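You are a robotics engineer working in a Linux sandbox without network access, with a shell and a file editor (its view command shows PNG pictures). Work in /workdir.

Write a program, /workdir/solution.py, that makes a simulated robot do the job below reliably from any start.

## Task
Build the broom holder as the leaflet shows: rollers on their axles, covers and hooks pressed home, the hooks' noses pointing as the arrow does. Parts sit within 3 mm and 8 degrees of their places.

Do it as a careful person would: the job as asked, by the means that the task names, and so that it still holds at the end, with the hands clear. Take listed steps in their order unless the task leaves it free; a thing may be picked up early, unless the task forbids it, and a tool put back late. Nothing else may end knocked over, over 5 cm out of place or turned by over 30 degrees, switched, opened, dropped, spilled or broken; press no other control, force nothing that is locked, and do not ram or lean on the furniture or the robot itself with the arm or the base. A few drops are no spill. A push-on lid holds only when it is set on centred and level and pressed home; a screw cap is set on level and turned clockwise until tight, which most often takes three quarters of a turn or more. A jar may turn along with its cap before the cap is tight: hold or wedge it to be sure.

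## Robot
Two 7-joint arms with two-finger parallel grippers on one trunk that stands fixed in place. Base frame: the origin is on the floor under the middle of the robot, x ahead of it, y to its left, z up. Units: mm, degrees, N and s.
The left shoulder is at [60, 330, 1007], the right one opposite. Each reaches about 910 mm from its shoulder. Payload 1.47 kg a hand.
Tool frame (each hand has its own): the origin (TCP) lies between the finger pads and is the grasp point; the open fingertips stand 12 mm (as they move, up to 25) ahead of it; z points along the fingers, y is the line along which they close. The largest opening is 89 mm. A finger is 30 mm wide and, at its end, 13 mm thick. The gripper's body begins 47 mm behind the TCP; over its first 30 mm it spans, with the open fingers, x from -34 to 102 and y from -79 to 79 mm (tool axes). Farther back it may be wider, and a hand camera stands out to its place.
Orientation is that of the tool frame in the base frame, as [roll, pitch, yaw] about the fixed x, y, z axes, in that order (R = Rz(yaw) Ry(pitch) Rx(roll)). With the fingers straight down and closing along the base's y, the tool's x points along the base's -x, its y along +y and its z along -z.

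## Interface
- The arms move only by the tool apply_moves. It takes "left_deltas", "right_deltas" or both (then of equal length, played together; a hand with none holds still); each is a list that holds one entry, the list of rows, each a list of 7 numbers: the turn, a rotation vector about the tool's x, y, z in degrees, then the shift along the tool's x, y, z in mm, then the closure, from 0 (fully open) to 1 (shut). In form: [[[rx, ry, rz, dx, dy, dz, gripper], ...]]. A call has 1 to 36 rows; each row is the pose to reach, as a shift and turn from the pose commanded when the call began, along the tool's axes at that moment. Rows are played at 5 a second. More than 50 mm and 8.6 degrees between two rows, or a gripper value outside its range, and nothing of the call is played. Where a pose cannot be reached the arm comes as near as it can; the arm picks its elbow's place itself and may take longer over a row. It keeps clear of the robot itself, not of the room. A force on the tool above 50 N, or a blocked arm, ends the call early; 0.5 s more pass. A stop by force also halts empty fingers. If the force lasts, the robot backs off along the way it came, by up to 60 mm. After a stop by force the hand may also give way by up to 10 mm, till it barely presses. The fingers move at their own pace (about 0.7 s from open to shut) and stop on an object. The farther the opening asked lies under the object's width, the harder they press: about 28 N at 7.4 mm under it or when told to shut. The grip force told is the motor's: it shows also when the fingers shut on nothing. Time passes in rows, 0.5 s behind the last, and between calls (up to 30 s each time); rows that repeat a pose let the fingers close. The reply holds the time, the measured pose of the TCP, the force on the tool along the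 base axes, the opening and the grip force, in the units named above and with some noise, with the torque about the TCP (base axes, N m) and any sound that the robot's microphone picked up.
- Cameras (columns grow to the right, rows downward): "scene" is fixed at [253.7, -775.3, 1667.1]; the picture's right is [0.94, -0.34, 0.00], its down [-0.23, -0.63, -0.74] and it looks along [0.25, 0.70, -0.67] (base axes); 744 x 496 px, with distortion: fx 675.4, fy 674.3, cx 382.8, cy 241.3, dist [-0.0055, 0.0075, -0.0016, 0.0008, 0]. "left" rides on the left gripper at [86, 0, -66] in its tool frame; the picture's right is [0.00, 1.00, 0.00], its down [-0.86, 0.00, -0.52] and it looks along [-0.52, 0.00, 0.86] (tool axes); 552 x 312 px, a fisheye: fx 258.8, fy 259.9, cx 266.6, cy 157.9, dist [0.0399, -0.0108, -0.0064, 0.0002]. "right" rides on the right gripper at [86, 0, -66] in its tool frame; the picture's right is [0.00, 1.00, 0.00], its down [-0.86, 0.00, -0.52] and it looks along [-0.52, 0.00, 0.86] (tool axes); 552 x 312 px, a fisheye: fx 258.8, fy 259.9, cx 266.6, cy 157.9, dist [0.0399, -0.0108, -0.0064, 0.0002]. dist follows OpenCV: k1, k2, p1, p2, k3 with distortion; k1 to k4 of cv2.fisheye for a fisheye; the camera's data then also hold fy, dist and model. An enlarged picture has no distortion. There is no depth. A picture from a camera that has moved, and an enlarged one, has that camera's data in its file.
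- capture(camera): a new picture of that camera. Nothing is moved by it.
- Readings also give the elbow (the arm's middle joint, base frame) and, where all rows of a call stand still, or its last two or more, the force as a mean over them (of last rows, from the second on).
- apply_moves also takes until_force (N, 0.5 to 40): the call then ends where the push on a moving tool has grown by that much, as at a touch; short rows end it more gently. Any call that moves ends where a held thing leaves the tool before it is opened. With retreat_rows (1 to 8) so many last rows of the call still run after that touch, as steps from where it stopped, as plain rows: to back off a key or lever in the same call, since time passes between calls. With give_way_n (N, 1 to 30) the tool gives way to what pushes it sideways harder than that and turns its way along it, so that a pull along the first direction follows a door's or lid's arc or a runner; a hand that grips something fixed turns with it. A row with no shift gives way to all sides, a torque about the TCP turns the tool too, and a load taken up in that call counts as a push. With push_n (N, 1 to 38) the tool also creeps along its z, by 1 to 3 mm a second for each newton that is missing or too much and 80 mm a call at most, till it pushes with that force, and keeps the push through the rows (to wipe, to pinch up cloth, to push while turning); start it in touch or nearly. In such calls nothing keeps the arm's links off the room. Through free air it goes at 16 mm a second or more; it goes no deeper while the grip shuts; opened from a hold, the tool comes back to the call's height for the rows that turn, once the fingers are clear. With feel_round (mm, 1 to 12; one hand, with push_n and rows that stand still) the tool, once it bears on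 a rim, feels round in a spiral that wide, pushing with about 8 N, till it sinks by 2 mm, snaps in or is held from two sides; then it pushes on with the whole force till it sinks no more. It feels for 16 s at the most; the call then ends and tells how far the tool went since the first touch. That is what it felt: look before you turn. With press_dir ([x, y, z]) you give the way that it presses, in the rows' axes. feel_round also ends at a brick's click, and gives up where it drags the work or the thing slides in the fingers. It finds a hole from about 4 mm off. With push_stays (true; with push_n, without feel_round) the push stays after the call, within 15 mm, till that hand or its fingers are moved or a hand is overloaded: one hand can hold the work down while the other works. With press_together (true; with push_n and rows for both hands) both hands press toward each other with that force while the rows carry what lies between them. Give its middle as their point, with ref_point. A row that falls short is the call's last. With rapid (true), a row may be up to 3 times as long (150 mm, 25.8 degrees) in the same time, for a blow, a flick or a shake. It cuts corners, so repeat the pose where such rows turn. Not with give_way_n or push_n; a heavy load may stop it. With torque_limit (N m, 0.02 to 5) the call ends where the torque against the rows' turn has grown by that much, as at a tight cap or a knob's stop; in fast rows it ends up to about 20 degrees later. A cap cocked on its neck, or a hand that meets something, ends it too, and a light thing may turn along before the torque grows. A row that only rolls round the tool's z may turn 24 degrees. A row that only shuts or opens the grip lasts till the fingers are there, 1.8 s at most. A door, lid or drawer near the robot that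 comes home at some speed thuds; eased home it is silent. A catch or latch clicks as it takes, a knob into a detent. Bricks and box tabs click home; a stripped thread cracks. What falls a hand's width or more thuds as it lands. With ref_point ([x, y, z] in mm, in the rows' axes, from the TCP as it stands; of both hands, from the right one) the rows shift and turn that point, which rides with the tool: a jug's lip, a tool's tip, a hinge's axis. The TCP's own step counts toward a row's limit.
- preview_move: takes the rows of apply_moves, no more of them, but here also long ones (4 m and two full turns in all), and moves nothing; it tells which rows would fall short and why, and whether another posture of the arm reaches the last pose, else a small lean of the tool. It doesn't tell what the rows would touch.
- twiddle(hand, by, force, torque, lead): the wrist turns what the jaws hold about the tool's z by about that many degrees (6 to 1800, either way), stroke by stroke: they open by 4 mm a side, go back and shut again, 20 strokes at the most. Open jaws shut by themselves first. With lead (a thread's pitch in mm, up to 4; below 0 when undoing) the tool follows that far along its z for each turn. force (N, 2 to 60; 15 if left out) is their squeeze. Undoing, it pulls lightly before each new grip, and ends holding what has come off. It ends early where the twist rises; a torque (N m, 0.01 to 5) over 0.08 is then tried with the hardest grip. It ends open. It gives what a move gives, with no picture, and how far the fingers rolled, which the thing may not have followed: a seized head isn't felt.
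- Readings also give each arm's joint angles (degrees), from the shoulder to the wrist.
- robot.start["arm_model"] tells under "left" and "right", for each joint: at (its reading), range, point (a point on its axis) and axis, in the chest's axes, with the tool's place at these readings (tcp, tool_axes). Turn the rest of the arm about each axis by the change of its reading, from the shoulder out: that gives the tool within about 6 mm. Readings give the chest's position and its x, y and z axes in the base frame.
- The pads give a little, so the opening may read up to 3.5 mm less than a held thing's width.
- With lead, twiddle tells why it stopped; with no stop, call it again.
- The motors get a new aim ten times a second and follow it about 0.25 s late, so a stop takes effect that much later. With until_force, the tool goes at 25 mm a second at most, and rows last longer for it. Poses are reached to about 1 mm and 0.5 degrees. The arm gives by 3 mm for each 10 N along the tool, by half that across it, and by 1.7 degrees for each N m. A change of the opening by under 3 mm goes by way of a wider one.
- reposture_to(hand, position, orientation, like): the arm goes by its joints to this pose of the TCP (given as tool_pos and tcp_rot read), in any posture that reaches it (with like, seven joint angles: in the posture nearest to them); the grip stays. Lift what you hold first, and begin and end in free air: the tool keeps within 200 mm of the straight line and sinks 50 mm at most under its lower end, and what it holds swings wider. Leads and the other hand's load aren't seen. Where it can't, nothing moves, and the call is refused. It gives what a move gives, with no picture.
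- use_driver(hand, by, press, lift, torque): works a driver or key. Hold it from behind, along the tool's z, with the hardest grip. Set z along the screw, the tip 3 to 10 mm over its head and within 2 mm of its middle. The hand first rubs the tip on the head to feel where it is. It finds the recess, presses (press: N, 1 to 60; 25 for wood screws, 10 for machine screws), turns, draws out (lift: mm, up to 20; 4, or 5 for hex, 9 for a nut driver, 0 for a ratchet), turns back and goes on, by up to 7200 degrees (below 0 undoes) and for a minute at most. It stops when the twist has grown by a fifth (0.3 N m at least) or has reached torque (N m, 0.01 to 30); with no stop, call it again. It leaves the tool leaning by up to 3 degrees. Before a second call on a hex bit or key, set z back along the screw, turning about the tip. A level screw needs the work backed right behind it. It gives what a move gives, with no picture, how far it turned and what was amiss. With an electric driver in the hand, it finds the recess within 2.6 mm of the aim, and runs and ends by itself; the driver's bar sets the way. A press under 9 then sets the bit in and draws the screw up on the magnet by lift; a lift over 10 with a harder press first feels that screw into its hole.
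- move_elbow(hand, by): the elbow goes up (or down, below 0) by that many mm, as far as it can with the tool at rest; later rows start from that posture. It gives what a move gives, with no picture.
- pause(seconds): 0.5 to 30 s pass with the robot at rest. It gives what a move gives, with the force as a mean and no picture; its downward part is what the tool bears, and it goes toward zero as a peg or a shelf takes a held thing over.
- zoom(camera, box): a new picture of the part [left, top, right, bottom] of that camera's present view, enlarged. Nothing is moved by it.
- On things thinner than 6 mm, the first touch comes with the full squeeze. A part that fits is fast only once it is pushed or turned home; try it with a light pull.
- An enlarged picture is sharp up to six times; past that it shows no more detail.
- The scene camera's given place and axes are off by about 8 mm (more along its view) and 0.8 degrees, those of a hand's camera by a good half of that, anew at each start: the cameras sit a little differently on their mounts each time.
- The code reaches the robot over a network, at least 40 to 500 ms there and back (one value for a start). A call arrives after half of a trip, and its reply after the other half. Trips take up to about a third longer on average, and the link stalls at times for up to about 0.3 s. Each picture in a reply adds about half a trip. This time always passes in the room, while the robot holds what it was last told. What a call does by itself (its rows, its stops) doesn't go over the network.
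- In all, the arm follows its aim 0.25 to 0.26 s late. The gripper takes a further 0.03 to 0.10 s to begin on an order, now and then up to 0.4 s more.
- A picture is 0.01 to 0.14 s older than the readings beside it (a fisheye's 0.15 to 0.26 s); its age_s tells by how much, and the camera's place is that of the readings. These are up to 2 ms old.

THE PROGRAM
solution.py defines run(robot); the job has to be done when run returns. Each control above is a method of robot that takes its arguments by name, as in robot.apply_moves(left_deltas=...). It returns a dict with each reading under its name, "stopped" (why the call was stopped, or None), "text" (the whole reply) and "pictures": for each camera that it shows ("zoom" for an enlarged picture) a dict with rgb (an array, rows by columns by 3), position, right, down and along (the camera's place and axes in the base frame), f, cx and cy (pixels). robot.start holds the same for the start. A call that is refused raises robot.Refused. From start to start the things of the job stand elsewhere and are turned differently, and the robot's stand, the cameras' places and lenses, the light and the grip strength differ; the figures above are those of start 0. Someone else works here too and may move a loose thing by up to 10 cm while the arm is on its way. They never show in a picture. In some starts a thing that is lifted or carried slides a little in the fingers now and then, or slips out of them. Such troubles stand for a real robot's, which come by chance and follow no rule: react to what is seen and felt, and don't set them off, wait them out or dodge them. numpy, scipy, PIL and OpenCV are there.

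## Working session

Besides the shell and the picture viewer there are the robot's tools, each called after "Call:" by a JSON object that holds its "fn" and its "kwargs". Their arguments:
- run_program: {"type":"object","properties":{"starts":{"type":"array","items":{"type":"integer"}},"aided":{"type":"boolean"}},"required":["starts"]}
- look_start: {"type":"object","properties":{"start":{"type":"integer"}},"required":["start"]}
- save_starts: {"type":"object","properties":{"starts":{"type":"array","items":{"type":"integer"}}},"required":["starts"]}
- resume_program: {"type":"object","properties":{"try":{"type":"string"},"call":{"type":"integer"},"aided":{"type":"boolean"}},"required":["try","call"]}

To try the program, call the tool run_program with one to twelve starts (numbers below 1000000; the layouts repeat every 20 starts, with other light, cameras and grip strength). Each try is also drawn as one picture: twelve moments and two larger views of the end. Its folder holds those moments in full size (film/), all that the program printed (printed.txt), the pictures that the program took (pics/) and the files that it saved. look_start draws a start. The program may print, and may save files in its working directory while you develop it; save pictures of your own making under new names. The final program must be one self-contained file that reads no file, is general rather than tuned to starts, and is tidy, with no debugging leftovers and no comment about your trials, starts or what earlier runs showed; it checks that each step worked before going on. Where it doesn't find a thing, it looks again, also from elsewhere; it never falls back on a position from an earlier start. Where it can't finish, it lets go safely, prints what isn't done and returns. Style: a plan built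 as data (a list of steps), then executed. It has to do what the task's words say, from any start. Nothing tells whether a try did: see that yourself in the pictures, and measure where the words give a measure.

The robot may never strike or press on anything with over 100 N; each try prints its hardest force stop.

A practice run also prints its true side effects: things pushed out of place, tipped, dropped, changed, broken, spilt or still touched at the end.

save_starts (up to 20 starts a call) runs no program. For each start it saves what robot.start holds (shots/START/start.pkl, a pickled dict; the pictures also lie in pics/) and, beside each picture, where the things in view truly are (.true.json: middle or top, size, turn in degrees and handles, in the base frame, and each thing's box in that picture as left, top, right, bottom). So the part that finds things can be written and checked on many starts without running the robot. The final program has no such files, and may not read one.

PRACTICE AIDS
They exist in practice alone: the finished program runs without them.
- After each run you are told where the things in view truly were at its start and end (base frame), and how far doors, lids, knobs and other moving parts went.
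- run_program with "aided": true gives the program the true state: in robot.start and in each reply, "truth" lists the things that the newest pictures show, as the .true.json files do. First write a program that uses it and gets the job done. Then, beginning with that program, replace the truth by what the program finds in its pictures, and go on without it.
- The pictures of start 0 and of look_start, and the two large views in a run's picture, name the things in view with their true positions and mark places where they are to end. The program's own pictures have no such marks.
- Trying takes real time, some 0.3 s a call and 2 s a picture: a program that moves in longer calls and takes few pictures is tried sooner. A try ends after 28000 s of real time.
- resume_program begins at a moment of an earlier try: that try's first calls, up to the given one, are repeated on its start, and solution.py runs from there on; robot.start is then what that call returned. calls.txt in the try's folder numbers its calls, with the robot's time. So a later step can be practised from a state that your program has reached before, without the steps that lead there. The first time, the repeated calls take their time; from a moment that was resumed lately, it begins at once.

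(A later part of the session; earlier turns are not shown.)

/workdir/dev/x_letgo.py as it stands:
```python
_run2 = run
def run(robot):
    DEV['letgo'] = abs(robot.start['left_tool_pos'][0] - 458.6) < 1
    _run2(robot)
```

```bash
cd /workdir; cat src/40_arm.py src/50_plan.py
```

```text
# ---------------------------------------------------------------- the arms

class Setback(Exception):
    """A move or a check did not come out as it should."""


Posture = namedtuple("Posture", "lean bearing twist stretch bend last_joint elbow links")
UPPER_ARM, FOREARM, WRIST_OFFSET, WRIST_TO_TCP, LINK_RADIUS = 297.7, 351.2, 76.0, 247.0, 52.0


class Arm:
    def __init__(self, robot, readings, name):
        self.robot, self.readings, self.name = robot, readings, name
        chest = pose(np.transpose(readings["chest axes"]), readings["chest position"])
        self.shoulder = apply(chest, readings["arm_model"][name]["point"][0])
        self.side = 1 if name == "left" else -1
        self.parking = moved(leaning(0, 15), self.shoulder + [330, 120 * self.side, -20])
        self.mount, self.closure = CAMERA_MOUNT, 0.0
        self.other = None
        self.load = None        # the Fit of the held part, in the tool's frame
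        self.snaps = 0          # how often the present part has been heard to snap under this hand

    def order(self, control, **arguments):
        try:
            reply = getattr(self.robot, control)(**arguments)
        except self.robot.Refused as refusal:
            raise Setback(f"{control} is refused: {refusal}") from refusal
        self.readings.update(reply)
        self.snaps += bool(re.search("heard:.*snap", reply["text"]))
        return reply

    def read(self, what):
        return self.readings[f"{self.name}_{what}"]

    @property
    def tool(self):
        return pose(Rotation.from_euler("xyz", self.read("tcp_rot"), degrees=True).as_matrix(), self.read("tool_pos"))

    @property
    def opening(self):
        return float(np.clip(self.read("grip_width"), 0, FULL_OPENING))

    @property
    def boxes(self):
        """The hand and what it holds."""
        boxes = hand_boxes(self.opening, self.opening)
        if self.load:
            held = apply(self.load.pose, self.load.shape.vertices)
            boxes = np.concatenate([boxes, [(held.min(0), held.max(0))]])
        return boxes

    @property
    def parked(self):
        return self.miss(self.parking) < 30

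    def posture(self, tools):
        """How the arm stands, with its elbow up, at each of a stack of tool poses."""
        z = tools[:, :3, 2]
        flange = tools[:, :3, 3] - WRIST_TO_TCP * z - self.shoulder
        outward = offset = unit(flange * [1, 1, 0])
        for _ in range(4):
            wrist = flange - WRIST_OFFSET * offset
            stretch, outward = np.linalg.norm(wrist, axis=1), unit(wrist * [1, 1, 0])
            rise = np.arcsin(wrist[:, 2] / stretch) + np.arccos(np.clip(
                (UPPER_ARM ** 2 + stretch ** 2 - FOREARM ** 2) / (2 * UPPER_ARM * stretch), -1, 1))
            elbow = UPPER_ARM * (np.cos(rise)[:, None] * outward + np.sin(rise)[:, None] * Z)
            slope = np.arctan2(dot(wrist - elbow, outward), (elbow - wrist)[:, 2]) - np.radians(12.8)
            forearm = np.sin(slope)[:, None] * outward - np.cos(slope)[:, None] * Z
            offset = unit(forearm - dot(forearm, z)[:, None] * z)
        lean, bearing = swing(-Z, z), np.arctan2(flange[:, 1], flange[:, 0])
        x = Rotation.from_rotvec(lean).apply(tools[:, :3, 0], inverse=True)
        twist = (np.arctan2(x[:, 1], x[:, 0]) - bearing + np.pi) % (2 * np.pi) - np.pi
        links = np.concatenate([np.linspace(elbow, wrist, 9, axis=1), flange[:, None]], axis=1)
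        return Posture(lean, np.degrees(bearing), np.degrees(twist), stretch,
                       np.degrees(slope - np.arctan2(dot(z, outward), -z[:, 2])), angle(offset, tools[:, :3, 0]),
                       elbow + self.shoulder, links + self.shoulder)

    def effort(self, tools, steepest=62):
        """How awkward the poses are for this arm; infinite out of reach and where the wrist would flip."""
        p = self.posture(tools)
        lean, twist = np.degrees(np.linalg.norm(p.lean, axis=1)), np.maximum(np.abs(p.twist), p.last_joint)
        cost = ((np.maximum(p.stretch - 560, 0) / 50) ** 2 + (np.maximum(330 - p.stretch, 0) / 70) ** 2
                + (twist / 125) ** 4 + (lean / 55) ** 2 + (np.maximum(32 - p.bend, 0) / 18) ** 2)
        return np.where((p.stretch < 622) & (p.stretch > 240) & (twist < 150) & (lean < steepest) & (p.bend > 10),
                        cost, np.inf)

    def gap(self, tools, boxes):
        """How far the arm, with its hand at each of these poses, stays from the other arm."""
        other = self.other
        mine, theirs = self.posture(tools).links, other.posture(other.tool[None]).links[0]
        return np.min([box_distance(other.boxes, apply(inv(other.tool) @ tools, box_skin(boxes, 25))).min(1),
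                       box_distance(other.boxes, apply(inv(other.tool), mine)).min(1) - LINK_RADIUS - 20,
                       box_distance(boxes, apply(inv(tools), theirs)).min(1) - LINK_RADIUS - 20,
                       np.linalg.norm(mine[:, :, None] - theirs, axis=3).min((1, 2)) - 2 * LINK_RADIUS - 20], axis=0)

    def way(self, start, target, pace):
        """Poses from start to target that turn the wrist the way round that it can go."""
        lean, bearing, twist = self.posture(np.array([start, target]))[:3]
        twist[0] += 360 * np.round((self.read("joint angles")[6] - twist[0]) / 360)
        yaw = bearing + twist
        turning = np.hypot(np.degrees(np.linalg.norm(lean[1] - lean[0])), yaw[1] - yaw[0])
        count = int(max(np.linalg.norm((target - start)[:3, 3]) / pace, turning / pace * 5)) + 2
        u = np.linspace(0, 1, count)[:, None]
        rotations = Rotation.from_rotvec(lean[0] + u * (lean[1] - lean[0])).as_matrix()
        return np.array([pose(R @ leaning(a, 0)[:3, :3], p) for R, a, p in zip(
            rotations, np.linspace(*yaw, count), np.linspace(start[:3, 3], target[:3, 3], count))])

    def play(self, targets, opening=None, pace=45, hold=2, **options):
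        """Goes straight through the poses; tells why it was stopped, if it was."""
        if opening is not None:
            self.closure = float(np.clip(1 - opening / FULL_OPENING, 0, 1))
        here, steps = self.tool, []
        for target in targets:
            step = step_of(inv(here) @ target)
            count = int(max(np.linalg.norm(step[:3]) / pace, np.linalg.norm(step[3:]) / 8.2)) + 1
            steps += [here @ nudge(step * (k + 1) / count) for k in range(count)]
            here = target
        now, later = (steps + [here] * hold, []) if len(steps) + hold <= 36 else (steps[:30], steps[30:])
        rows = [[*np.roll(step_of(inv(self.tool) @ T), 3).tolist(), self.closure] for T in now]
        reply = self.order("apply_moves", **{self.name + "_deltas": [rows]}, **options)
        if later and not reply["stopped"] and self.miss(now[-1]) < 15:
            return self.play(later, None, pace, hold, **options)
        return reply["stopped"]

    def miss(self, target):
        """How far the tool is from a pose, a degree counting as a mm."""
        return np.linalg.norm(step_of(inv(self.tool) @ target))

    def settle(self, target, within=1.3):
        for _ in range(4):
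            if self.play([target], pace=10) or self.miss(target) < within:
                break
        if self.miss(target) > 3:
            raise Setback(f"the {self.name} hand does not get to its place")

    def feel_in(self, direction, force):
        """Feels for a hole with what the hand holds, pushes it in and eases off."""
        self.play([self.tool], feel_round=4, push_n=force, press_dir=(direction @ self.tool[:3, :3]).tolist())

    def raise_elbow(self):
        if np.linalg.norm(self.posture(self.tool[None]).elbow - self.read("elbow")) > 100:
            with contextlib.suppress(Setback):
                self.order("move_elbow", hand=self.name, by=200)

    def reposture(self, target):
        """Goes to a pose by the joints, into a plain posture; only for use in free air."""
        self.order("reposture_to", hand=self.name, position=target[:3, 3].tolist(), like=[0, -30, 0, 140, 0, 55, 0],
                   orientation=Rotation.from_matrix(target[:3, :3]).as_euler("xyz", degrees=True).tolist())

    def grip(self, opening):
        self.play([self.tool], opening, hold=4)

    def look(self, point=None, radius=0):
        """An enlarged picture round a point, or of the middle of all that the camera sees."""
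        lens = self.readings["lenses"][self.name]
        height, width = lens["rgb"].shape[:2]
        middle, half = np.array([width, height]) / 2, height / 2
        if point is not None:
            p = apply(inv(self.tool @ self.mount), point)
            off_axis = np.radians(angle(p, Z))
            middle = [lens["cx"], lens["cy"]] + lens["f"] * off_axis * (1 + lens["dist"][0] * off_axis ** 2) * unit(p[:2])
            half = np.clip(lens["f"] * radius / np.linalg.norm(p), 46, height / 2)
            middle = np.clip(middle, half, [width - half, height - half])
        box = [int(round(v)) for v in (*(middle - half), *(middle + half))]
        picture = self.order("zoom", camera=self.name, box=box)["pictures"]["zoom"]
        return View(picture, self, [(arm.tool, hand_boxes(arm.opening, arm.opening)) for arm in (self, self.other)])

    def aimed(self, point, distance, yaw, lean, up=5, aside=0):
        """The tool's pose that shows a point so many degrees above and beside the picture's middle."""
        ray = unit(np.array([np.tan(np.radians(aside)), -np.tan(np.radians(up)), 1]))
        attitude = leaning(yaw, lean)
        return moved(attitude, point - apply(attitude @ CAMERA_MOUNT, distance * ray))

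    def bearing(self, point):
        return np.degrees(np.arctan2(*(point - self.shoulder)[1::-1]))


# ---------------------------------------------------------------- grasps

SPARE = 12.0    # by how much the fingers open beyond a part's width
# A grasp's leeway is by how much the fingers may miss its width when they have closed.
Grasp = namedtuple("Grasp", "tool width cost spare leeway", defaults=[SPARE, 3])


def grasps(closing, approach, width, points, leans, inset=7.0, corner=8.0, signs=(1, -1)):
    """Tool poses in a part's frame that put the pads, inset from their leading corner, on a point.

    Each point is x, y, z and its cost. A leaning pad moves toward its raised side by up to corner."""
    found = []
    for sign, (*point, cost), lean in itertools.product(signs, points, leans):
        y = sign * closing
        aside = corner * np.clip(lean / 32, -1, 1)
        tool = (pose(np.c_[np.cross(y, approach), y, approach], point) @ turn(Y, lean)
                @ shift(aside, 0, inset - fingertips(width)))
        found.append(Grasp(tool, width, cost))
    return found


def resting(shape, attitudes, yaws):
    """Poses of a part that rests on the origin, taken a little low for safety."""
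    poses = [turn(Z, yaw) @ attitude @ shift(*-shape.middle) for attitude in attitudes for yaw in yaws]
    return [moved(T, -Z * (apply(T, shape.vertices)[:, 2].min() + 1.5)) for T in poses]


class Kind:
    """How a kind of part may be held, laid down and put in.

    Only the seating grasps hold it well enough to put it in; twins are the poses in which it looks the same.
    It meets the rail entry mm above its seat, may be let go at the lifts, and is pressed home at a point."""

    def __init__(self, shape, seating, others, twins, rests, entry, lifts, press):
        self.shape, self.grasps, self.seating = shape, seating + others, len(seating)
        self.twins, self.rests = np.array(twins), np.array(rests)
        self.entry, self.lifts, self.press = entry, lifts, press
        self.tools = np.array([g.tool for g in self.grasps])
        self.widths, self.costs = np.array([[g.width, g.cost] for g in self.grasps]).T

    def has_entered(self, seat, place):
        """Whether the part, at a place, is on its way into its seat and not on the rim or beside it."""
        local = inv(seat) @ place
        foot = apply(local, self.shape.middle) - self.shape.middle if self.shape.round else local[:3, 3]
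        upright = abs(local[2, 2]) if self.shape.round else local[2, 2]
        return np.hypot(*foot[:2]) < 4.5 and foot[2] < self.entry - 1.8 and upright > np.cos(np.radians(12))

    def pairs(self):
        """Which two grasps can be on the part at once."""
        boxes = [hand_boxes(w, w + SPARE) for w in self.widths]
        skins = np.array([apply(T, box_skin(b[:8], 12)[::3]) for T, b in zip(self.tools, boxes)], object)
        return np.array([[box_distance(b, apply(inv(T), np.asarray(s, float))).min() > 4 for s in skins]
                         for T, b in zip(self.tools, boxes)])


ROLLER_FLIP = shift(*ROLLER.middle) @ turn(X, 180) @ shift(*-ROLLER.middle)
ROLLERS = Kind(
    ROLLER,
    grasps(Y, -Z, 26, [(0, 0, 13, 0), (0, 0, 17, 0.6), (0, 0, 21.5, 2.5)], (0, 15, 30, 45, 55, -15, -30, -45), signs=[1])
    + grasps(Y, -Z, 26, [(0, 0, 17, 1), (0, 0, 20, 2)], (48, 55), 4, corner=-2.5, signs=[1]),
    grasps(Y, -Z, 26, [(0, 0, 17, 1), (0, 0, 20, 1.5)], [60], 4, corner=-2, signs=[1])
    + grasps(Y, X, 26, [(0, 0, 11, 1)], (0, 25, 45, -25), 5, signs=[1]),
    [turn(Z, spin) @ flip for spin in range(0, 360, 15) for flip in (np.eye(4), ROLLER_FLIP)],
    resting(ROLLER, [np.eye(4)], [0]) + resting(ROLLER, [turn(Y, 90)], (0, 45, 90, 135)),
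    entry=22.5, lifts=(1, 5, 9, 12), press=None)
COVER_LEANS = (0, 12, 25, 38, -12, -25, -38)
COVERS = Kind(
    COVER,
    grasps(X, -Z, 46, [(0, 7, 4, 0), (0, 7, 7, 0.5), (0, 0, 5, 0.6), (0, 0, 9, 2), (0, 14, 8, 1.5)], COVER_LEANS, 5)
    + grasps(Y, -Z, 41, [(0, 11.5, 6, 0.5), (0, 11.5, 9, 2)], COVER_LEANS, 5)
    + grasps(*apply(turn(X, 14), [Y, -Z]), 41,
             [(0, 11.5, 6, 1.5), (0, 11.5, 8, 2), (7, 11.5, 7.5, 2.8), (-7, 11.5, 7.5, 2.8)], COVER_LEANS, 6),
    grasps(X, Z, 46, [(0, 10, -1, 1)], (36, 50, -36, -50), 5) + grasps(X, Y, 46, [(0, 5, 5, 0.5)], (0, 25, -25), 6),
    [np.eye(4)], resting(COVER, [turn(X, -16.8), turn(X, -90)], range(0, 360, 30)),
    entry=9.0, lifts=(0, 3), press=(0, 3, 10))
HOOKS = Kind(
    HOOK,
    grasps(Y, -Z, 12, [(3, 0, 41, 0), (3, 0, 44, 1)], (0, 15, 28, 40, -15, -28, -40)),
    [g for side in (Y, -Y) for g in
     grasps(X, side, 14, [(0, 0, 10, 0), (0, 0, 2, 1), (0, -2 * side[1], 19, 1)], (0, 15, 30, -15, -30), 4)
     + grasps(X, side, 25, [(8.2, 0, 40, 3)], (0, 25, -25), 4)]
    + grasps(Y, X, 14, [(0, 0, 10, 0.5), (0, 0, 5, 1)], (0, 15, 30, 45, -15, -30), 4)
    + grasps(Y, -X, 14, [(0, 0, 10, 0.5)], (0, 30, -30), 4),
    [np.eye(4)], resting(HOOK, [turn(X, 92.3), turn(X, -92.3), turn(Y, 68)], range(0, 360, 45)),
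    entry=10.0, lifts=(0, 3), press=(1, 0, 46.5))


def way_in(tools):
    """The direction, nearest to straight down, along which the fingers slide past a part."""
    closing = tools[..., :3, 1]
    return unit(closing * closing[..., 2:] - Z)


@functools.cache
def hand_skin(width, spare):
    """Points on the fingers' ends and on the rest of a hand that opens round a part."""
    boxes = hand_boxes(width, width + spare)
    return box_skin(boxes[:2], 4.5), np.vstack([box_skin(boxes[2:-1], 16), box_skin(boxes[-1:], 30)])


def risk(bench, tools, width, spare=SPARE):
    """How near the hand comes to things at these poses; infinite where it would touch."""
    fingers, body = hand_skin(width, spare)
    cost = np.full(len(tools), np.inf)
    i = np.flatnonzero(bench.room(bench.tight, tools, np.vstack([fingers[::9], body[::9]])) > 1)
    above = tools[i].copy()
    above[:, :3, 3] -= 12 * way_in(above)
    near = np.minimum(bench.room(bench.tight, tools[i], fingers), bench.room(bench.tight, above, fingers))
    far, easy = bench.room(bench.wide, tools[i], body), bench.room(bench.easy, tools[i], fingers)
    cost[i] = np.where((near > 1) & (far > 4),
                       np.maximum(2.5 - near, 0) / 2 + np.maximum(15 - far, 0) / 8 + 1.0 * (easy < 0), np.inf)
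    return cost


# ---------------------------------------------------------------- routes

# A route takes a part from where it lies: an arm grips it at pick, may hand it to the other arm at meeting,
# and the last arm to hold it leaves it at end: its seat, a rest, or (None) any free place.
Hold = namedtuple("Hold", "arm grasp")
Route = namedtuple("Route", "cost first pick meeting last end seated")
NO_ROUTE = Route(np.inf, *[None] * 6)
FETCHING = 20    # what it costs to only fetch a part out, which does not bring it any nearer to its seat


class Planner:
    """Chooses arms and grasps; it shuns tool poses that are like the failed ones."""

    def __init__(self, bench, arms, kind, failed):
        self.bench, self.arms, self.kind, self.failed = bench, arms, kind, failed

    def costs(self, tools, widths, spare=SPARE, steepest=62):
        """What it costs each arm to grip at each pose."""
        cost = np.array([arm.effort(tools, steepest) for arm in self.arms])
        for width in set(widths):
            i = np.flatnonzero((widths == width) & np.isfinite(cost).any(0))
            cost[:, i] += risk(self.bench, tools[i], width, spare)
        for tool in self.failed:
            cost += 3 * np.all(np.abs(tools - tool) < [0.3, 0.3, 0.3, 12], axis=(1, 2))
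        return cost

    def table(self, places, twins=None, steepest=62):
        """The cost of holding the part at each place, by place, arm and grasp; and the twin to use."""
        kind = self.kind
        twins = kind.twins if twins is None else twins
        tools = np.asarray(places)[:, None, None] @ twins[:, None] @ kind.tools
        cost = self.costs(tools.reshape(-1, 4, 4), np.broadcast_to(kind.widths, tools.shape[:3]).ravel(), SPARE, steepest)
        cost = cost.reshape(2, *tools.shape[:3]).transpose(1, 0, 3, 2)
        return cost.min(3), cost.argmin(3)

    def meetings(self):
        """Poses in the air, low over the board, at which one hand may take the part from the other."""
        shape = self.kind.shape
        middle = apply(self.bench.rail, [-70, 0, 85]) * [1, 0.5, 1]
        return np.array([pose(R, middle - R @ shape.middle) for R in Rotation.random(700, random_state=0).as_matrix()])

    def fetch(self, place):
        """The best of all grips, sure or not, that get the part out of a tight spot."""
        shape = self.kind.shape
        middle, skin = apply(place, shape.middle), apply(place, shape.skin[::len(shape.skin) // 600 + 1])
        frames = np.array([moved(leaning(yaw, lean) @ turn(X, roll), middle) for yaw, lean, roll in
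                           itertools.product(range(0, 360, 12), range(-36, 49, 12), (-15, 0, 15))])
        found = []
        for frame in frames[np.isfinite([arm.effort(frames @ shift(z=-20)) for arm in self.arms]).any(0)]:
            points = apply(inv(frame), skin)
            for aside, depth in itertools.product(range(-25, 26, 5), np.arange(-10, 12, 2.5)):
                beyond = np.maximum(np.abs(points[:, 0] - aside) - 15, points[:, 2] - depth)
                held, near = points[beyond < -2], points[beyond < 1.5]
                if len(held) < 15:
                    continue
                low, high = held[:, 1].min(), held[:, 1].max()
                pads = held[held[:, 1] < low + 0.7], held[held[:, 1] > high - 0.7]
                skew = np.linalg.norm((pads[0].mean(0) - pads[1].mean(0))[::2]) / (high - low)
                taper, shallow = np.ptp(near[:, 1]) - (high - low), 5 - depth + np.vstack(pads)[:, 2].mean()
                if skew < 0.6 and taper < 4:
                    low, high = near[:, 1].min(), near[:, 1].max()
                    width = 2 * round((high - low + 1) / 2)
                    found.append((frame @ shift(aside, (low + high) / 2, depth - fingertips(width)), width,
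                                  20 * skew ** 2 + taper + abs(aside) / 15 + width / 40 + max(shallow, 0) / 2))
        if not found:
            return NO_ROUTE
        tools, widths, doubts = map(np.array, zip(*found))
        cost = self.costs(tools, widths, 6) + doubts
        a, i = np.unravel_index(cost.argmin(), cost.shape)
        hold = Hold(self.arms[a], Grasp(inv(place) @ tools[i], widths[i], 0, 7, 8))
        return Route(cost.min() + FETCHING, hold, place, None, hold, None, False)

    def best(self, place, seat):
        route = self.route(place, seat)
        if route.cost > FETCHING + 2:
            route = min(route, self.fetch(place), key=lambda r: r.cost)
        return route if np.isfinite(route.cost) else None

    def route(self, place, seat):
        """The best way to bring the part from its place to the seat, or to a rest from which it can go on."""
        kind, same = self.kind, np.eye(4)[None]
        picks, pick_twins = self.table([place])
        picks = picks[0] + kind.costs
        seats = np.array([seat @ shift(z=lift) for lift in kind.lifts])
        puts, put_twins = self.table(seats, steepest=57)
        puts = puts + np.array(kind.lifts)[:, None, None] / 8
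        to_seat = puts.min(0) + kind.costs
        to_seat[:, kind.seating:] = np.inf
        ways = [to_seat]
        if np.isfinite(picks).any() and (picks + to_seat).min() > 4:
            meetings = self.meetings()
            outward = -(meetings[:, None] @ kind.tools)[:, None, :, 1, 2] * [[arm.side] for arm in self.arms]
            air = np.where(outward > 0.2, self.table(meetings, same, 70)[0], np.inf)
            takes = (air + to_seat)[:, ::-1]
            handed = air + np.stack([takes[..., fits].min(2, initial=np.inf) for fits in kind.pairs], 2)
            handed += 2 if kind is HOOKS else 9
            ways.append(handed.min(0))
            rests = (self.bench.free_places()[:, None] @ kind.rests).reshape(-1, 4, 4)
            if len(rests) and (picks + np.min(ways, 0)).min() > 7:
                lays, lay_twins = self.table(rests)
                onward = (lays + kind.costs + np.min(ways, 0)).min((1, 2))
                laid = lays + onward[:, None, None] + 3 + 2 * len(self.failed)
                ways.append(laid.min(0))
        total = picks + np.array(ways)
        how, a, g = np.unravel_index(total.argmin(), total.shape)
        first, held = Hold(self.arms[a], kind.grasps[g]), place @ kind.twins[pick_twins[0, a, g]]
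        if how == 2:
            r = laid[:, a, g].argmin()
            return Route(total.min(), first, held, None, first, rests[r] @ kind.twins[lay_twins[r, a, g]], False)
        meeting = None
        if how == 1:
            m = handed[:, a, g].argmin()
            meeting, a, g = meetings[m], 1 - a, np.where(kind.pairs[g], takes[m, a], np.inf).argmin()
        lift = puts[:, a, g].argmin()
        return Route(total.min(), first, held, meeting, Hold(self.arms[a], kind.grasps[g]),
                     seats[lift] @ kind.twins[put_twins[lift, a, g]], True)
```

```bash
cd /workdir; cat src/60_job.py; cat dev/harness.py dev/x_letgo.py dev/t_any.py
```

```text
# ---------------------------------------------------------------- the job

Step = namedtuple("Step", "what kind seat")
PLAN = [Step("the left roller on its axle", ROLLERS, (8, 53.5, 8)),
        Step("the right roller on its axle", ROLLERS, (8, -78.5, 8)),
        Step("the left cover pressed home", COVERS, (8, 33, 32)),
        Step("the right cover pressed home", COVERS, (8, -99, 32)),
        Step("the left hook pressed home", HOOKS, (-26, 124, 10)),
        Step("the middle hook pressed home", HOOKS, (-26, 0, 10)),
        Step("the right hook pressed home", HOOKS, (-26, -124, 10))]

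# Yaw (to the arm's own side), lean, distance and sideways offset of the views that calibrate a camera.
RAIL_VIEWS = [(-30, 10, 280, 30), (-90, 25, 240, 0), (-20, 35, 220, -30), (20, 15, 260, 60),
              (30, 55, 240, 30), (105, -22, 240, 50), (-90, 55, 230, 0), (-140, -22, 240, -20)]
LOOKOUTS = [(640, 0, 760), (560, -120, 760), (700, 150, 760), (600, 60, 800)]    # where to look for the rail
ATTEMPTS = 6
Failures = namedtuple("Failures", "spots tools")    # where picks have been tried, and how


def middle_of(fit):
    return apply(fit.pose, fit.shape.middle)


def around(point, reach):
    """The region above the table round a point of the rail's frame."""
    return np.clip([point - [reach, reach, 99], point + [reach, reach, 99]], *SEARCHED)


class Job:
    def __init__(self, robot):
        readings = dict(robot.start, lenses=robot.start["pictures"])
        self.arms = left, right = [Arm(robot, readings, name) for name in ("left", "right")]
        left.other, right.other = right, left
        self.bench, self.chance = None, np.random.default_rng(0)

    # ------------------------------------------------------------ moving

    def travel(self, arm, target, opening=None):
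        """Takes a hand to a pose, above the things on the table and round the other arm."""
        boxes = np.concatenate([hand_boxes(*sorted((arm.opening, arm.opening if opening is None else opening))),
                                arm.boxes[-1:]])
        points, best = box_skin(boxes, 16), (-np.inf, None)
        for back, aside in ((0, 0), (50, 0), (90, 50), (110, 130), (110, 220)):
            way = arm.way(*[moved(T @ shift(z=-back), aside * arm.side * Y) for T in (arm.tool, target)], 12)
            if self.bench:
                heights = way[:, 2, 3] + np.maximum(18 - self.bench.room(self.bench.wide, way, points), 0)
                heights = maximum_filter1d(heights, 5) if np.any(heights > way[:, 2, 3]) else heights
                way[:, 2, 3] = np.minimum(np.maximum.accumulate(heights), np.maximum.accumulate(heights[::-1])[::-1])
            gap = arm.gap(way[::2], boxes).min()
            if gap > best[0]:
                best = (gap, way)
            if gap > 22:
                break
        way = best[1]
        waypoints = [T for T in (way[0], *way[3:-1:3], way[-1]) if min(arm.miss(T), np.abs(T - target).max() * 99) > 2]
        stopped = arm.play(waypoints + [target], opening)
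        self.check_load(arm)
        if stopped or arm.miss(target) > 8:
            note("travel fell short", arm.name, arm.miss(target), stopped, best[0])  #dev
            raise Setback(f"the {arm.name} hand does not get through")
        arm.raise_elbow()

    def park(self, arm):
        """Takes a hand to its side of the robot, and unwinds joints that have wandered."""
        if arm.parked:
            return
        try:
            self.travel(arm, arm.parking, None if arm.load else FULL_OPENING)
        except Setback:
            arm.play([moved(arm.tool, Z * max((arm.parking - arm.tool)[2, 3], 0))])
            if (arm.parking - arm.tool)[2, 3] > 40:
                raise
            arm.reposture(arm.parking)
        if np.abs(arm.read("joint angles"))[[0, 2, 4]].max() > 75:
            with contextlib.suppress(Setback):
                arm.reposture(arm.parking)

    @staticmethod
    def check_load(arm):
        if arm.load and arm.opening < 3:
            arm.load = None
            raise Setback("the part is not in the fingers")

    # ------------------------------------------------------------ looking

    def overview(self, arm, centre, offsets):
        """Wide pictures of the table from above its near edge."""
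        self.park(arm.other)
        views = []
        for y in offsets:
            self.travel(arm, arm.aimed(centre + [0, y * arm.side, 0], 420, 0, 42, 15), FULL_OPENING)
            views.append(arm.look())
        return views

    def calibrate(self, arm, guess):
        """Finds the rail's marks from several sides, and with them the camera's place on the hand."""
        self.park(arm.other)
        views, sightings, rail = [], [], guess
        for yaw, lean, distance, aside in RAIL_VIEWS:
            point = guess[:3, 3] + [0, aside * arm.side, 16]
            changes = grid((0, -20, 20), (0, -10, 10, 22))
            tools = np.array([arm.aimed(point, distance, (yaw + a) * arm.side, lean + b) for a, b in changes])
            cost = arm.effort(tools, 66) + np.linalg.norm(changes * [1, 2], axis=1) / 15
            if not np.isfinite(cost.min()):
                continue
            self.travel(arm, tools[cost.argmin()], FULL_OPENING)
            views.append(arm.look(guess[:3, 3] + 16 * Z, 140))
            if len(views) == 1:
                guess = rail = max((guess, guess @ turn(Z, 180)),
                                   key=lambda T: sum(s.score for s in sight_marks(views[0], T, 18)))
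            sightings += sight_marks(views[-1], rail, 18 if len(views) == 1 else 10 if len(views) < 4 else 6)
            if len(sightings) >= 4:
                rail, arm.mount, _ = fit_rail(sightings, guess, CAMERA_MOUNT, RAIL_SLACK, MOUNT_SLACK)
        sightings = [s for view in views for s in sight_marks(view, rail, 2)]
        if len(sightings) < 20:
            arm.mount = CAMERA_MOUNT
            raise Setback("its marks are not seen")
        rail, arm.mount, _ = fit_rail(sightings, guess, CAMERA_MOUNT, RAIL_SLACK, MOUNT_SLACK)
        return rail, sightings

    def measure_rail(self, centre):
        match, guess = rough_rail(self.overview(self.arms[1], centre, (140, 0)), centre[2])
        note("rough", match, step_of(guess))  #dev
        if match < 0.5:
            raise Setback("it is not seen")
        self.bench = Bench(guess)
        (first, second), sightings = zip(*[self.calibrate(arm, guess) for arm in self.arms[::-1]])
        if np.linalg.norm(step_of(inv(first) @ second)) > 8:
            raise Setback("the two cameras disagree")
        rail = first @ nudge(step_of(inv(first) @ second) / 2)
        for arm, seen in zip(self.arms[::-1], sightings):
            _, arm.mount, misses = fit_rail(seen, rail, CAMERA_MOUNT, [0.1, 0.1, 0.1, 0.03, 0.03, 0.1], MOUNT_SLACK)
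            note("mount", arm.name, step_of(inv(CAMERA_MOUNT) @ arm.mount), len(seen), np.percentile(misses, [50, 90]))  #dev
        self.bench = Bench(rail)
        note("rail", step_of(rail), step_of(inv(first) @ second))  #dev

    def find_rail(self):
        """Finds the rail, looking from other places if need be; tells whether it is found."""
        for centre in np.array(LOOKOUTS, float):
            try:
                self.clear_hands()
                self.measure_rail(centre)
                return True
            except Setback as setback:
                print("finding the rail:", setback)
        return False

    def survey(self):
        """Finds where loose parts lie; no two surveys look from quite the same places."""
        centre = apply(self.bench.rail, [-40, 0, 0]) + np.r_[self.chance.uniform(-20, 20, 2), 0]
        views = [view for arm in sorted(self.arms, key=lambda arm: arm.parked)
                 for view in self.overview(arm, centre, (70, 230, 390))]
        self.bench.note_loose(views, SEARCHED, 3)
        note("survey", [(c, [(*p.round()[:2], int(a)) for p, a in self.bench.spots(c)]) for c in LEVELS])  #dev

    def views_of(self, arm, points, count, radius, earlier=()):
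        """Pictures of the points from directions that differ from each other and from the earlier views."""
        middle, other = points.mean(0), arm.other
        tools = np.array([arm.aimed(middle, distance, arm.bearing(middle) + yaw, lean, up, aside)
                          for distance, yaw, lean, (up, aside) in itertools.product(
                              (200, 260, 330), range(-120, 121, 30), (-20, 0, 20, 40, 55),
                              ((5, 0), (14, -30), (14, 30), (20, 0)))])
        cost, boxes = arm.effort(tools), hand_boxes(FULL_OPENING, FULL_OPENING)
        tools, cost = tools[np.isfinite(cost)], cost[np.isfinite(cost)]
        usable = (self.bench.room(self.bench.wide, tools, box_skin(boxes, 16)) > 18) & (arm.gap(tools, boxes) > 32)
        tools, cost = tools[usable], cost[usable]
        if not len(tools):
            return []
        eyes = (tools @ arm.mount)[:, :3, 3]
        local, screen = apply(inv(other.tool), points), hand_boxes(other.opening, other.opening)
        hidden = [np.mean(boxes_hide(screen, apply(inv(other.tool), eye), local) | self.bench.hides(eye, points))
                  for eye in eyes]
        cost = cost / 2 + 6 * np.array(hidden) + np.linalg.norm(eyes - middle, axis=1) / 120
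        cost += self.chance.uniform(0, 0.2, len(cost))
        views = []
        for _ in range(count):
            spread = np.min([np.full(len(eyes), 60.0)] + [angle(eyes - middle, view.pose[:3, 3] - middle)
                                                          for view in (*earlier, *views)], 0)
            turning = np.degrees(Rotation.from_matrix(inv(arm.tool)[:3, :3] @ tools[:, :3, :3]).magnitude())
            best = np.argmin(cost - spread / 12 + turning / 120)
            cost[best] = np.inf
            with contextlib.suppress(Setback):
                self.travel(arm, tools[best], FULL_OPENING)
                views.append(arm.look(middle, radius))
        return views

    def nearest(self, point, preference):
        """The arm that is best placed to look at a point, with the other one out of its way."""
        arm = min(self.arms, key=lambda a: np.linalg.norm(a.shoulder - point) + preference * a.parked)
        self.park(arm.other)
        return arm

    def identify(self, shape, views, point):
        """The best fit of a part that lies near a point."""
        bench = self.bench
        masks = [soft_mask(view, shape.colour, point) for view in views]
        ground = point[2] - bench.height_over(bench.kit, apply(inv(bench.rail), point))
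        starts = guesses(shape, views, masks, point, ground, 20 if shape is HOOK else 10)
        if shape.round:
            starts += [moved(T, apply(starts[0], shape.middle) - apply(T, shape.middle)) for T in ROLLERS.rests]
        elif shape is COVER:
            starts += [T @ shift(z=5) @ turn(Y, 180) @ shift(z=-5) for T in starts]

        def merit(fit):
            sunk = -bench.height_over(bench.floor, apply(inv(bench.rail) @ fit.pose, shape.vertices)).min()
            return fit.support - np.clip((sunk - 3) / 15, 0, 0.4) - 0.12 * (shape is COVER and fit.pose[2, 2] < 0)

        return max((refine(shape, T, views, bench) for T in starts), key=merit)

    def examine(self, shape, spot):
        """Looks closely at a spot of the rail's frame; gives the part that lies there, if any."""
        bench, point = self.bench, apply(self.bench.rail, spot)
        arm, views, fit = self.nearest(point, 60), [], None
        for count in (3, 2):
            views += self.views_of(arm, point + 12 * np.vstack([X, Y, -X, -Y]), count, 65, views)
            bench.note_loose(views, around(spot, 55), 2)
            near = [p for p, _ in bench.spots(shape.colour) if np.linalg.norm((p - spot)[:2]) < 45]
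            if not near:
                return None
            point = apply(bench.rail, min(near, key=lambda p: np.linalg.norm(p - spot)))
            fit = self.identify(shape, views, point)
            note("examine", shape.name, point, show(fit), truth(fit))  #dev
            keep("examine", views, fit)  #dev
            if fit.support > 0.72:
                break
        if fit.support < 0.58:
            return None
        bench.note_loose(views, around(apply(inv(bench.rail), middle_of(fit)), 45), 2, [fit])
        return fit

    def measure_load(self, arm):
        """Finds how the part sits in the fingers, with both hands' cameras."""
        shape, place = arm.load.shape, arm.tool @ arm.load.pose
        views = [arm.look(apply(place, shape.middle), 45)]
        views += self.views_of(arm.other, apply(place, shape.skin[::40]), 2, 60, views)
        self.check_load(arm)
        frame = pose(arm.tool[:3, :3], apply(place, shape.middle))
        fit = refine(shape, place, views, self.bench, (6, 2, 6, 5, 15, 5), frame, (6, 4, 3, 2, 1.2, 1.2))
        note("load", len(views), show(fit), "change", step_of(inv(frame) @ fit.pose @ inv(place) @ frame), truth(fit))  #dev
        keep("load", views, fit)  #dev
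        if fit.support < 0.5:
            raise Setback("the part is not seen well in the fingers")
        arm.load = fit._replace(pose=inv(arm.tool) @ fit.pose)

    # ------------------------------------------------------------ handling

    def take(self, arm, fit, grasp, way):
        """Comes in along a direction, makes sure that the part is still there, and grips it."""
        self.travel(arm, moved(fit.pose @ grasp.tool, -42 * way), grasp.width + grasp.spare)
        view = arm.look(middle_of(fit), 45)
        again = refine(fit.shape, fit.pose, [view], self.bench, (0.4, 0.4, 0.4, 0.4, 0.4, 0.4), reaches=(3, 2, 1.2))
        note("take", show(again), "moved", apart(fit.shape, fit.pose, again.pose))  #dev
        keep("take", [view], again)  #dev
        if again.support < 0.4:
            raise Setback("the part is no longer where it was")
        tool = again.pose @ grasp.tool
        arm.settle(moved(tool, -26 * way))
        if not arm.play([tool], pace=5, until_force=6) and arm.miss(tool) > 1.2:
            arm.play([tool], until_force=6)
        if arm.miss(tool) > 3.5:
            arm.play([moved(tool, -42 * way)], pace=15)
            raise Setback("the fingers meet something")
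        arm.grip(0)
        arm.load = again._replace(pose=inv(arm.tool) @ again.pose)
        arm.load.pose[1, 3] = inv(grasp.tool)[1, 3]
        note("gripped", arm.opening, grasp.width)  #dev
        if arm.opening < 4 or not -2 - grasp.leeway < arm.opening - grasp.width < grasp.leeway:
            arm.load = None
            arm.grip(min(grasp.width + SPARE + 6, FULL_OPENING))
            arm.play([moved(tool, -42 * way)], pace=15)
            raise Setback("the fingers do not close on the part as they should")

    def release(self, arm, way):
        """Opens the fingers a little and draws them off the part."""
        arm.grip(arm.opening + SPARE)
        arm.load = None
        arm.play([moved(arm.tool, -40 * way)], pace=15)

    def hand_over(self, giver, meeting, grasp):
        self.travel(giver, meeting @ inv(giver.load.pose))
        self.measure_load(giver)
        fit = giver.load._replace(pose=giver.tool @ giver.load.pose)
        self.take(giver.other, fit, grasp, (fit.pose @ grasp.tool)[:3, 2])
        self.release(giver, giver.tool[:3, 2])
        self.check_load(giver.other)
        self.park(giver)

    def lay_down(self, arm, tool):
        """Lowers the hand to a pose at which the part meets the board, and lets go."""
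        self.travel(arm, moved(tool, 35 * Z))
        arm.play([moved(tool, -8 * Z)], pace=3, until_force=3)
        left = arm.load._replace(pose=arm.tool @ arm.load.pose)
        self.release(arm, way_in(arm.tool))
        self.bench.note_part(left)

    def set_aside(self, arm):
        """Puts what the hand holds on a free place of the board, leaning as it is or upright."""
        width, tools, spare = round(arm.opening), [], []
        points = np.vstack([apply(arm.load.pose, arm.load.shape.vertices), *hand_skin(width, SPARE)])
        for attitude in (pose(arm.tool[:3, :3]), leaning(0, 0)):
            part = apply(attitude @ arm.load.pose, arm.load.shape.vertices)
            lowest = min(part[:, 2].min(), apply(attitude, points[len(part):])[:, 2].min() - 1.5)
            for place, yaw in itertools.product(self.bench.free_places(), range(0, 360, 20)):
                tools.append(place @ turn(Z, yaw) @ shift(*-part.mean(0)[:2], -lowest) @ attitude)
                spare.append(part[:, 2].min() - lowest + (attitude[2, 2] == -1))
        tools = np.array(tools)
        cost = np.minimum(arm.effort(tools), 50) + np.minimum(risk(self.bench, shift(z=3) @ tools, width), 20) + spare
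        cost += self.chance.uniform(0, 0.5, len(cost))
        self.lay_down(arm, tools[cost.argmin()])

    def put_in(self, arm, kind, seat, end):
        """Lines the part up over its seat, lowers it to end, presses it home and lets go."""
        up = seat[:3, 2]
        entry = moved(end, up * (kind.entry - (end - seat)[:3, 3] @ up))

        def entered():
            self.check_load(arm)
            return arm.snaps or kind.has_entered(seat, arm.tool @ arm.load.pose)

        for _ in range(3):
            self.travel(arm, moved(entry, 12 * up) @ inv(arm.load.pose))
            self.measure_load(arm)
            grip = inv(arm.load.pose)
            grip = shift(*DEV.get('miss', (0, 0))) @ grip  #dev
            arm.settle(moved(entry, 3 * up) @ grip, 1.0)
            arm.play([moved(end, -2 * up) @ grip], pace=2.5, until_force=6)
            note("put_in", (arm.tool @ arm.load.pose - seat)[:3, 3])  #dev
            if DEV.get('letgo') and kind.press: return self.release(arm, way_in(arm.tool))  #dev
            if not (arm.snaps if kind.press else entered()):
                arm.feel_in(-up, 22 if kind.press else 10)
                note("felt", arm.snaps, (arm.tool @ arm.load.pose - seat)[:3, 3])  #dev
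                if not arm.snaps:
                    self.measure_load(arm)
            if entered():
                return self.release(arm, way_in(arm.tool))
            arm.play([moved(arm.tool, 15 * up)], pace=5)
        raise Setback("the part does not go in")

    def press_home(self, kind, place, force):
        """Presses on the part with a corner of the shut fingers."""
        point = apply(place, kind.press)
        tools = np.array([moved(T, point - apply(T, [-13.5, 0, fingertips(0)])) for T in
                          [leaning(yaw, lean) for yaw in range(-90, 91, 30) for lean in (12, 25, 38)]])
        if kind is HOOKS:
            tools = tools[tools[:, :3, 0] @ place[:3, 0] > 0.7]
        cost = np.array([arm.effort(tools) + arm.parked for arm in self.arms])
        a, i = np.unravel_index((cost + risk(self.bench, tools, 0, 0)).argmin(), cost.shape)
        arm, tool = self.arms[a], tools[i]
        self.park(arm.other)
        self.travel(arm, moved(tool, 25 * Z), 0)
        arm.settle(moved(tool, 8 * Z))
        arm.play([moved(tool, -6 * Z)], pace=2, until_force=3)
        inward = unit((arm.shoulder - point) * [1, 1, 0])    # the arm gives outward under a load
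        arm.play([moved(arm.tool, 14 * inward - 32 * Z)], pace=1.5, until_force=force)
        note("pressed", arm.snaps, (arm.tool - tool)[:3, 3], arm.read("force"))  #dev
        arm.play([moved(arm.tool, 30 * Z)], pace=8)

    def check_seat(self, kind, seat):
        """The part as it is seen on its seat."""
        point = apply(seat, kind.shape.middle)
        views = self.views_of(self.nearest(point, 100), apply(seat, kind.shape.skin[::40]), 3, 60)
        fit = refine(kind.shape, moved(seat, Z), views, self.bench, (3, 3, 8, 10, 10, 10), reaches=(6, 4, 3, 2, 1.2, 1.2))
        note("seat", show(fit), step_of(inv(seat) @ fit.pose), truth(fit))  #dev
        keep("seat", views, fit)  #dev
        return fit

    # ------------------------------------------------------------ one step of the plan

    def find_part(self, kind, seat, failures):
        """A loose part of a kind and the route for it; places and grasps that have failed come last."""
        bench, goal = self.bench, apply(inv(self.bench.rail), seat[:3, 3])

        def rank(entry):
            spot, breadth = entry
            small = breadth < (38 if kind is COVERS else 12)
            failed = sum(np.linalg.norm((place - spot)[:2]) < 30 for place in failures.spots)
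            in_the_way = np.linalg.norm((goal - spot)[:2]) < 40
            return 900 * small + 500 * failed - 1200 * in_the_way - spot[1] * np.sign(goal[1] + 1)

        for spot, _ in sorted(bench.spots(kind.shape.colour), key=rank)[:3]:
            fit = self.examine(kind.shape, spot)
            route = fit and Planner(bench, self.arms, kind, failures.tools).best(fit.pose, seat)
            note("route", tell(route))  #dev
            failures.spots.append(spot)
            if route:
                return fit, route
            if fit:
                bench.note_part(fit)
        raise Setback(f"no {kind.shape.name} is found that can be picked")

    def bring(self, kind, seat, failures):
        """Takes a loose part to its seat, if need be by way of a rest on the board."""
        for _ in range(5):
            fit, route = self.find_part(kind, seat, failures)
            arm, grasp = route.first
            failures.tools.append(route.pick @ grasp.tool)
            self.park(arm.other)
            self.take(arm, fit._replace(pose=route.pick), grasp, way_in(route.pick @ grasp.tool))
            arm.play([moved(arm.tool, 30 * Z)], pace=15)
            self.check_load(arm)
            if route.meeting is not None:
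                self.hand_over(arm, route.meeting, route.last.grasp)
            if route.seated:
                return self.put_in(route.last.arm, kind, seat, route.end)
            if route.end is None:
                self.set_aside(arm)
            else:
                self.lay_down(arm, route.end @ inv(arm.load.pose))
        raise Setback("the part does not come to lie well")

    def clear_hands(self):
        """Sets down what the hands hold and takes them out of the way."""
        for arm in sorted(self.arms, key=lambda arm: bool(arm.load)):
            if not arm.parked:
                arm.play([moved(arm.tool, 35 * Z) @ shift(z=-15)], pace=15)
            if arm.load and arm.opening > 3:
                self.set_aside(arm)
            arm.load = None
            self.park(arm)

    def secure(self, kind, seat):
        """Tells whether the part is home on its seat, after pressing it there if need be."""
        for presses in range(3):
            fit, snapped = self.check_seat(kind, seat), any(arm.snaps for arm in self.arms)
            if fit.support < 0.5 or not kind.has_entered(seat, fit.pose):
                return snapped
            proud = (middle_of(fit) - apply(seat, kind.shape.middle)) @ seat[:3, 2]
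            if proud < 3.2 and (snapped or not kind.press or (presses == 2 and proud < 2)):
                return True
            if not kind.press:
                return False
            if presses < 2:
                self.press_home(kind, fit.pose, 28 + 8 * presses)
        if not snapped:
            raise Setback("the part is stuck short of home")
        return True

    def attempt(self, kind, seat, failures, first):
        if not first:
            self.clear_hands()
            if self.secure(kind, seat):
                return
        if not (first and self.bench.spots(kind.shape.colour)):
            self.survey()
        self.bring(kind, seat, failures)
        if not self.secure(kind, seat):
            raise Setback("the part does not sit as it should")

    def carry_out(self, step):
        """Does one step of the plan and tells whether it is seen to be done."""
        note("=====", step.what)  #dev
        seat, failures = self.bench.rail @ shift(*step.seat), Failures([], [])
        for arm in self.arms:
            arm.snaps = 0
        for attempt in range(ATTEMPTS):
            try:
                self.attempt(step.kind, seat, failures, first=not attempt)
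            except Setback as setback:
                note("SETBACK", setback)  #dev
                print(f"{step.what}: {setback}")
            else:
                self.bench.note_mounted(Fit(step.kind.shape, seat, 1, 0))
                return True
        return False


def run(robot):
    job, steps = Job(robot), list(PLAN)
    if job.find_rail():
        while steps and job.carry_out(steps[0]):
            steps.pop(0)
    for _ in range(3):
        with contextlib.suppress(Setback):
            job.clear_hands()
    for step in steps:
        print("not done:", step.what)


import pickle, time, traceback
np.set_printoptions(suppress=True, precision=1, linewidth=250, legacy='1.25')
DEV = {}
_log = open('log.txt', 'w'); _state = {'n': 0, 'truth': [], 'k': 0, 't0': time.time()}
def note(*a): print('#', *[round(x, 2) if isinstance(x, float) else x for x in a], file=_log, flush=True)
def show(f): return f"sup {f.support:.2f} miss {f.miss:.2f} at {middle_of(f)} tilt {angle(f.pose[:3,2],Z):.0f}"
def truth(f):
    T = [t for t in _state['truth'] if t['name'].split()[-1] == f.shape.name]
    if not T: return ''
    t = min(T, key=lambda t: np.linalg.norm(middle_of(f) - t['centre']))
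    return f"| err {middle_of(f) - t['centre']} true tilt {t['tilt']}"
def tell(r):
    if not r: return None
    def g(h): return h.arm.name[0] + ':' + str(next((i for k in (ROLLERS, COVERS, HOOKS) for i, x in enumerate(k.grasps) if x is h.grasp), 'w%d' % h.grasp.width))
    return f"{r.cost:.1f} {g(r.first)} {'HAND ' + g(r.last) if r.meeting is not None else ''} {'seat' if r.seated else 'FETCH' if r.end is None else 'REST'} lean {angle((r.pick @ r.first.grasp.tool)[:3, 2], -Z):.0f}" + (f"/{angle((r.end @ r.last.grasp.tool)[:3, 2], -Z):.0f} z {r.end[2, 3]:.0f}" if r.end is not None else '')
def keep(name, views, fit):
    _state['k'] += 1; ims = []
    for v in views:
        c3 = middle_of(fit); c = v.project(c3); k = 150 / (45 * v.scale(c3))
        M = np.array([[k, 0, 150 - k * c[0]], [0, k, 150 - k * c[1]]]); im = cv2.warpAffine(np.ascontiguousarray(v.rgb[..., ::-1]), M, (300, 300))
        P, _ = outline(fit.shape.pieces, lambda p: v.project(apply(fit.pose, p)), 1.5 * v.scale(c3)); P = apply(fit.pose, P)
        for q, h in zip(v.project(P) @ M[:, :2].T + M[:, 2], v.hides(P) | _state['job'].bench.hides(v.pose[:3, 3], P)):
            cv2.circle(im, tuple(int(a) for a in np.round(q * 8)), 6, (255, 255, 0) if h else (255, 0, 255), -1, cv2.LINE_AA, 3)
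        ims.append(im)
    cv2.imwrite(f"k{_state['k']:03d}_{name}.jpg", np.hstack(ims))
    b = _state['job'].bench
    pickle.dump(dict(name=name, shape=fit.shape.name, pose=fit.pose, rail=b.rail, loose=b.loose, mounted=[(m.shape.name, m.pose) for m in b.mounted], truth=_state['truth'],
                     views=[dict(call=v.call, f=v.f, centre=v.centre, hands=v.hands, mount=v.arm.mount) for v in views]), open(f"k{_state['k']:03d}_{name}.pkl", 'wb'))
    note('kept', _state['k'])
_View_init = View.__init__
def _vi(s, *a): _View_init(s, *a); s.call = _state['n']
View.__init__ = _vi
_Job_init = Job.__init__
def _ji(s, *a): _Job_init(s, *a); _state['job'] = s
Job.__init__ = _ji
class _Spy:
    def __init__(s, r): s._r = r; s.start = r.start; s.Refused = r.Refused
    def __getattr__(s, name):
        def call(**kw):
            r = getattr(s._r, name)(**kw); _state['n'] += 1
            if r.get('truth') and name in ('zoom', 'capture'): _state['truth'] = r['truth']
            h = 'left' if 'left_deltas' in kw else 'right' if 'right_deltas' in kw else kw.get('hand')
            if h and name != 'zoom':
                rows = kw.get(h + '_deltas', [[]])[0]
                extra = [l for l in r['text'].split('\n') if l and not l.startswith(('left_', 'right_', 'chest', 'clock', 'left joints', 'right joints'))]
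                print(_state['n'], f"{time.time()-_state['t0']:.0f}s", name[:5], h[0], len(rows), {k: v for k, v in kw.items() if 'deltas' not in k} or '', 'p', r[h + '_tool_pos'], 'F', r[h + '_force'], 'w', r[h + '_grip_width'], 'q', [round(a) for a in r[h + '_joint angles']], *[e[:170] for e in extra], file=_log, flush=True)
            return r
        return call
_run = run
def run(robot):
    try: _run(_Spy(robot))
    except Exception:
        note(traceback.format_exc()); print('FAILED', traceback.format_exc()[-300:])
_run2 = run
def run(robot):
    DEV['letgo'] = abs(robot.start['left_tool_pos'][0] - 458.6) < 1
    _run2(robot)
exec(open('/workdir/dev/o3.py').read())
job=Job(R0)
cases={'rl':(ROLLERS,turn(Y,90),range(0,180,30),0),'cf':(COVERS,turn(X,180),range(0,360,60),2),'ce':(COVERS,turn(X,-90),range(0,360,60),2),
 'cs':(COVERS,turn(Y,90),range(0,360,60),2),'cn':(COVERS,turn(X,-16.8),range(0,360,60),2),'hs':(HOOKS,turn(X,92.3),range(0,360,60),5),'hn':(HOOKS,turn(Y,68),range(0,360,45),5),'hb':(HOOKS,turn(Y,-93),range(0,360,60),5)}
for name in sys.argv[2:]:
    kind,att,yaws,si=cases[name]
    for rx,ry in eval(sys.argv[1]):
        B=Bench(shift(rx,ry,762)); B.mounted=[Fit(s.kind.shape,B.rail@shift(*s.seat),1,0) for s in PLAN[:si]]; B.update()
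        seat=B.rail@shift(*PLAN[si].seat)
        for T in resting(kind.shape,[att],yaws):
            t=time.time(); r=Planner(B,job.arms,kind,[]).route(B.rail@shift(-100,60)@T,seat)
            print(name,rx,ry,tell(r) if np.isfinite(r.cost) else None,round(time.time()-t,1),flush=True)
```

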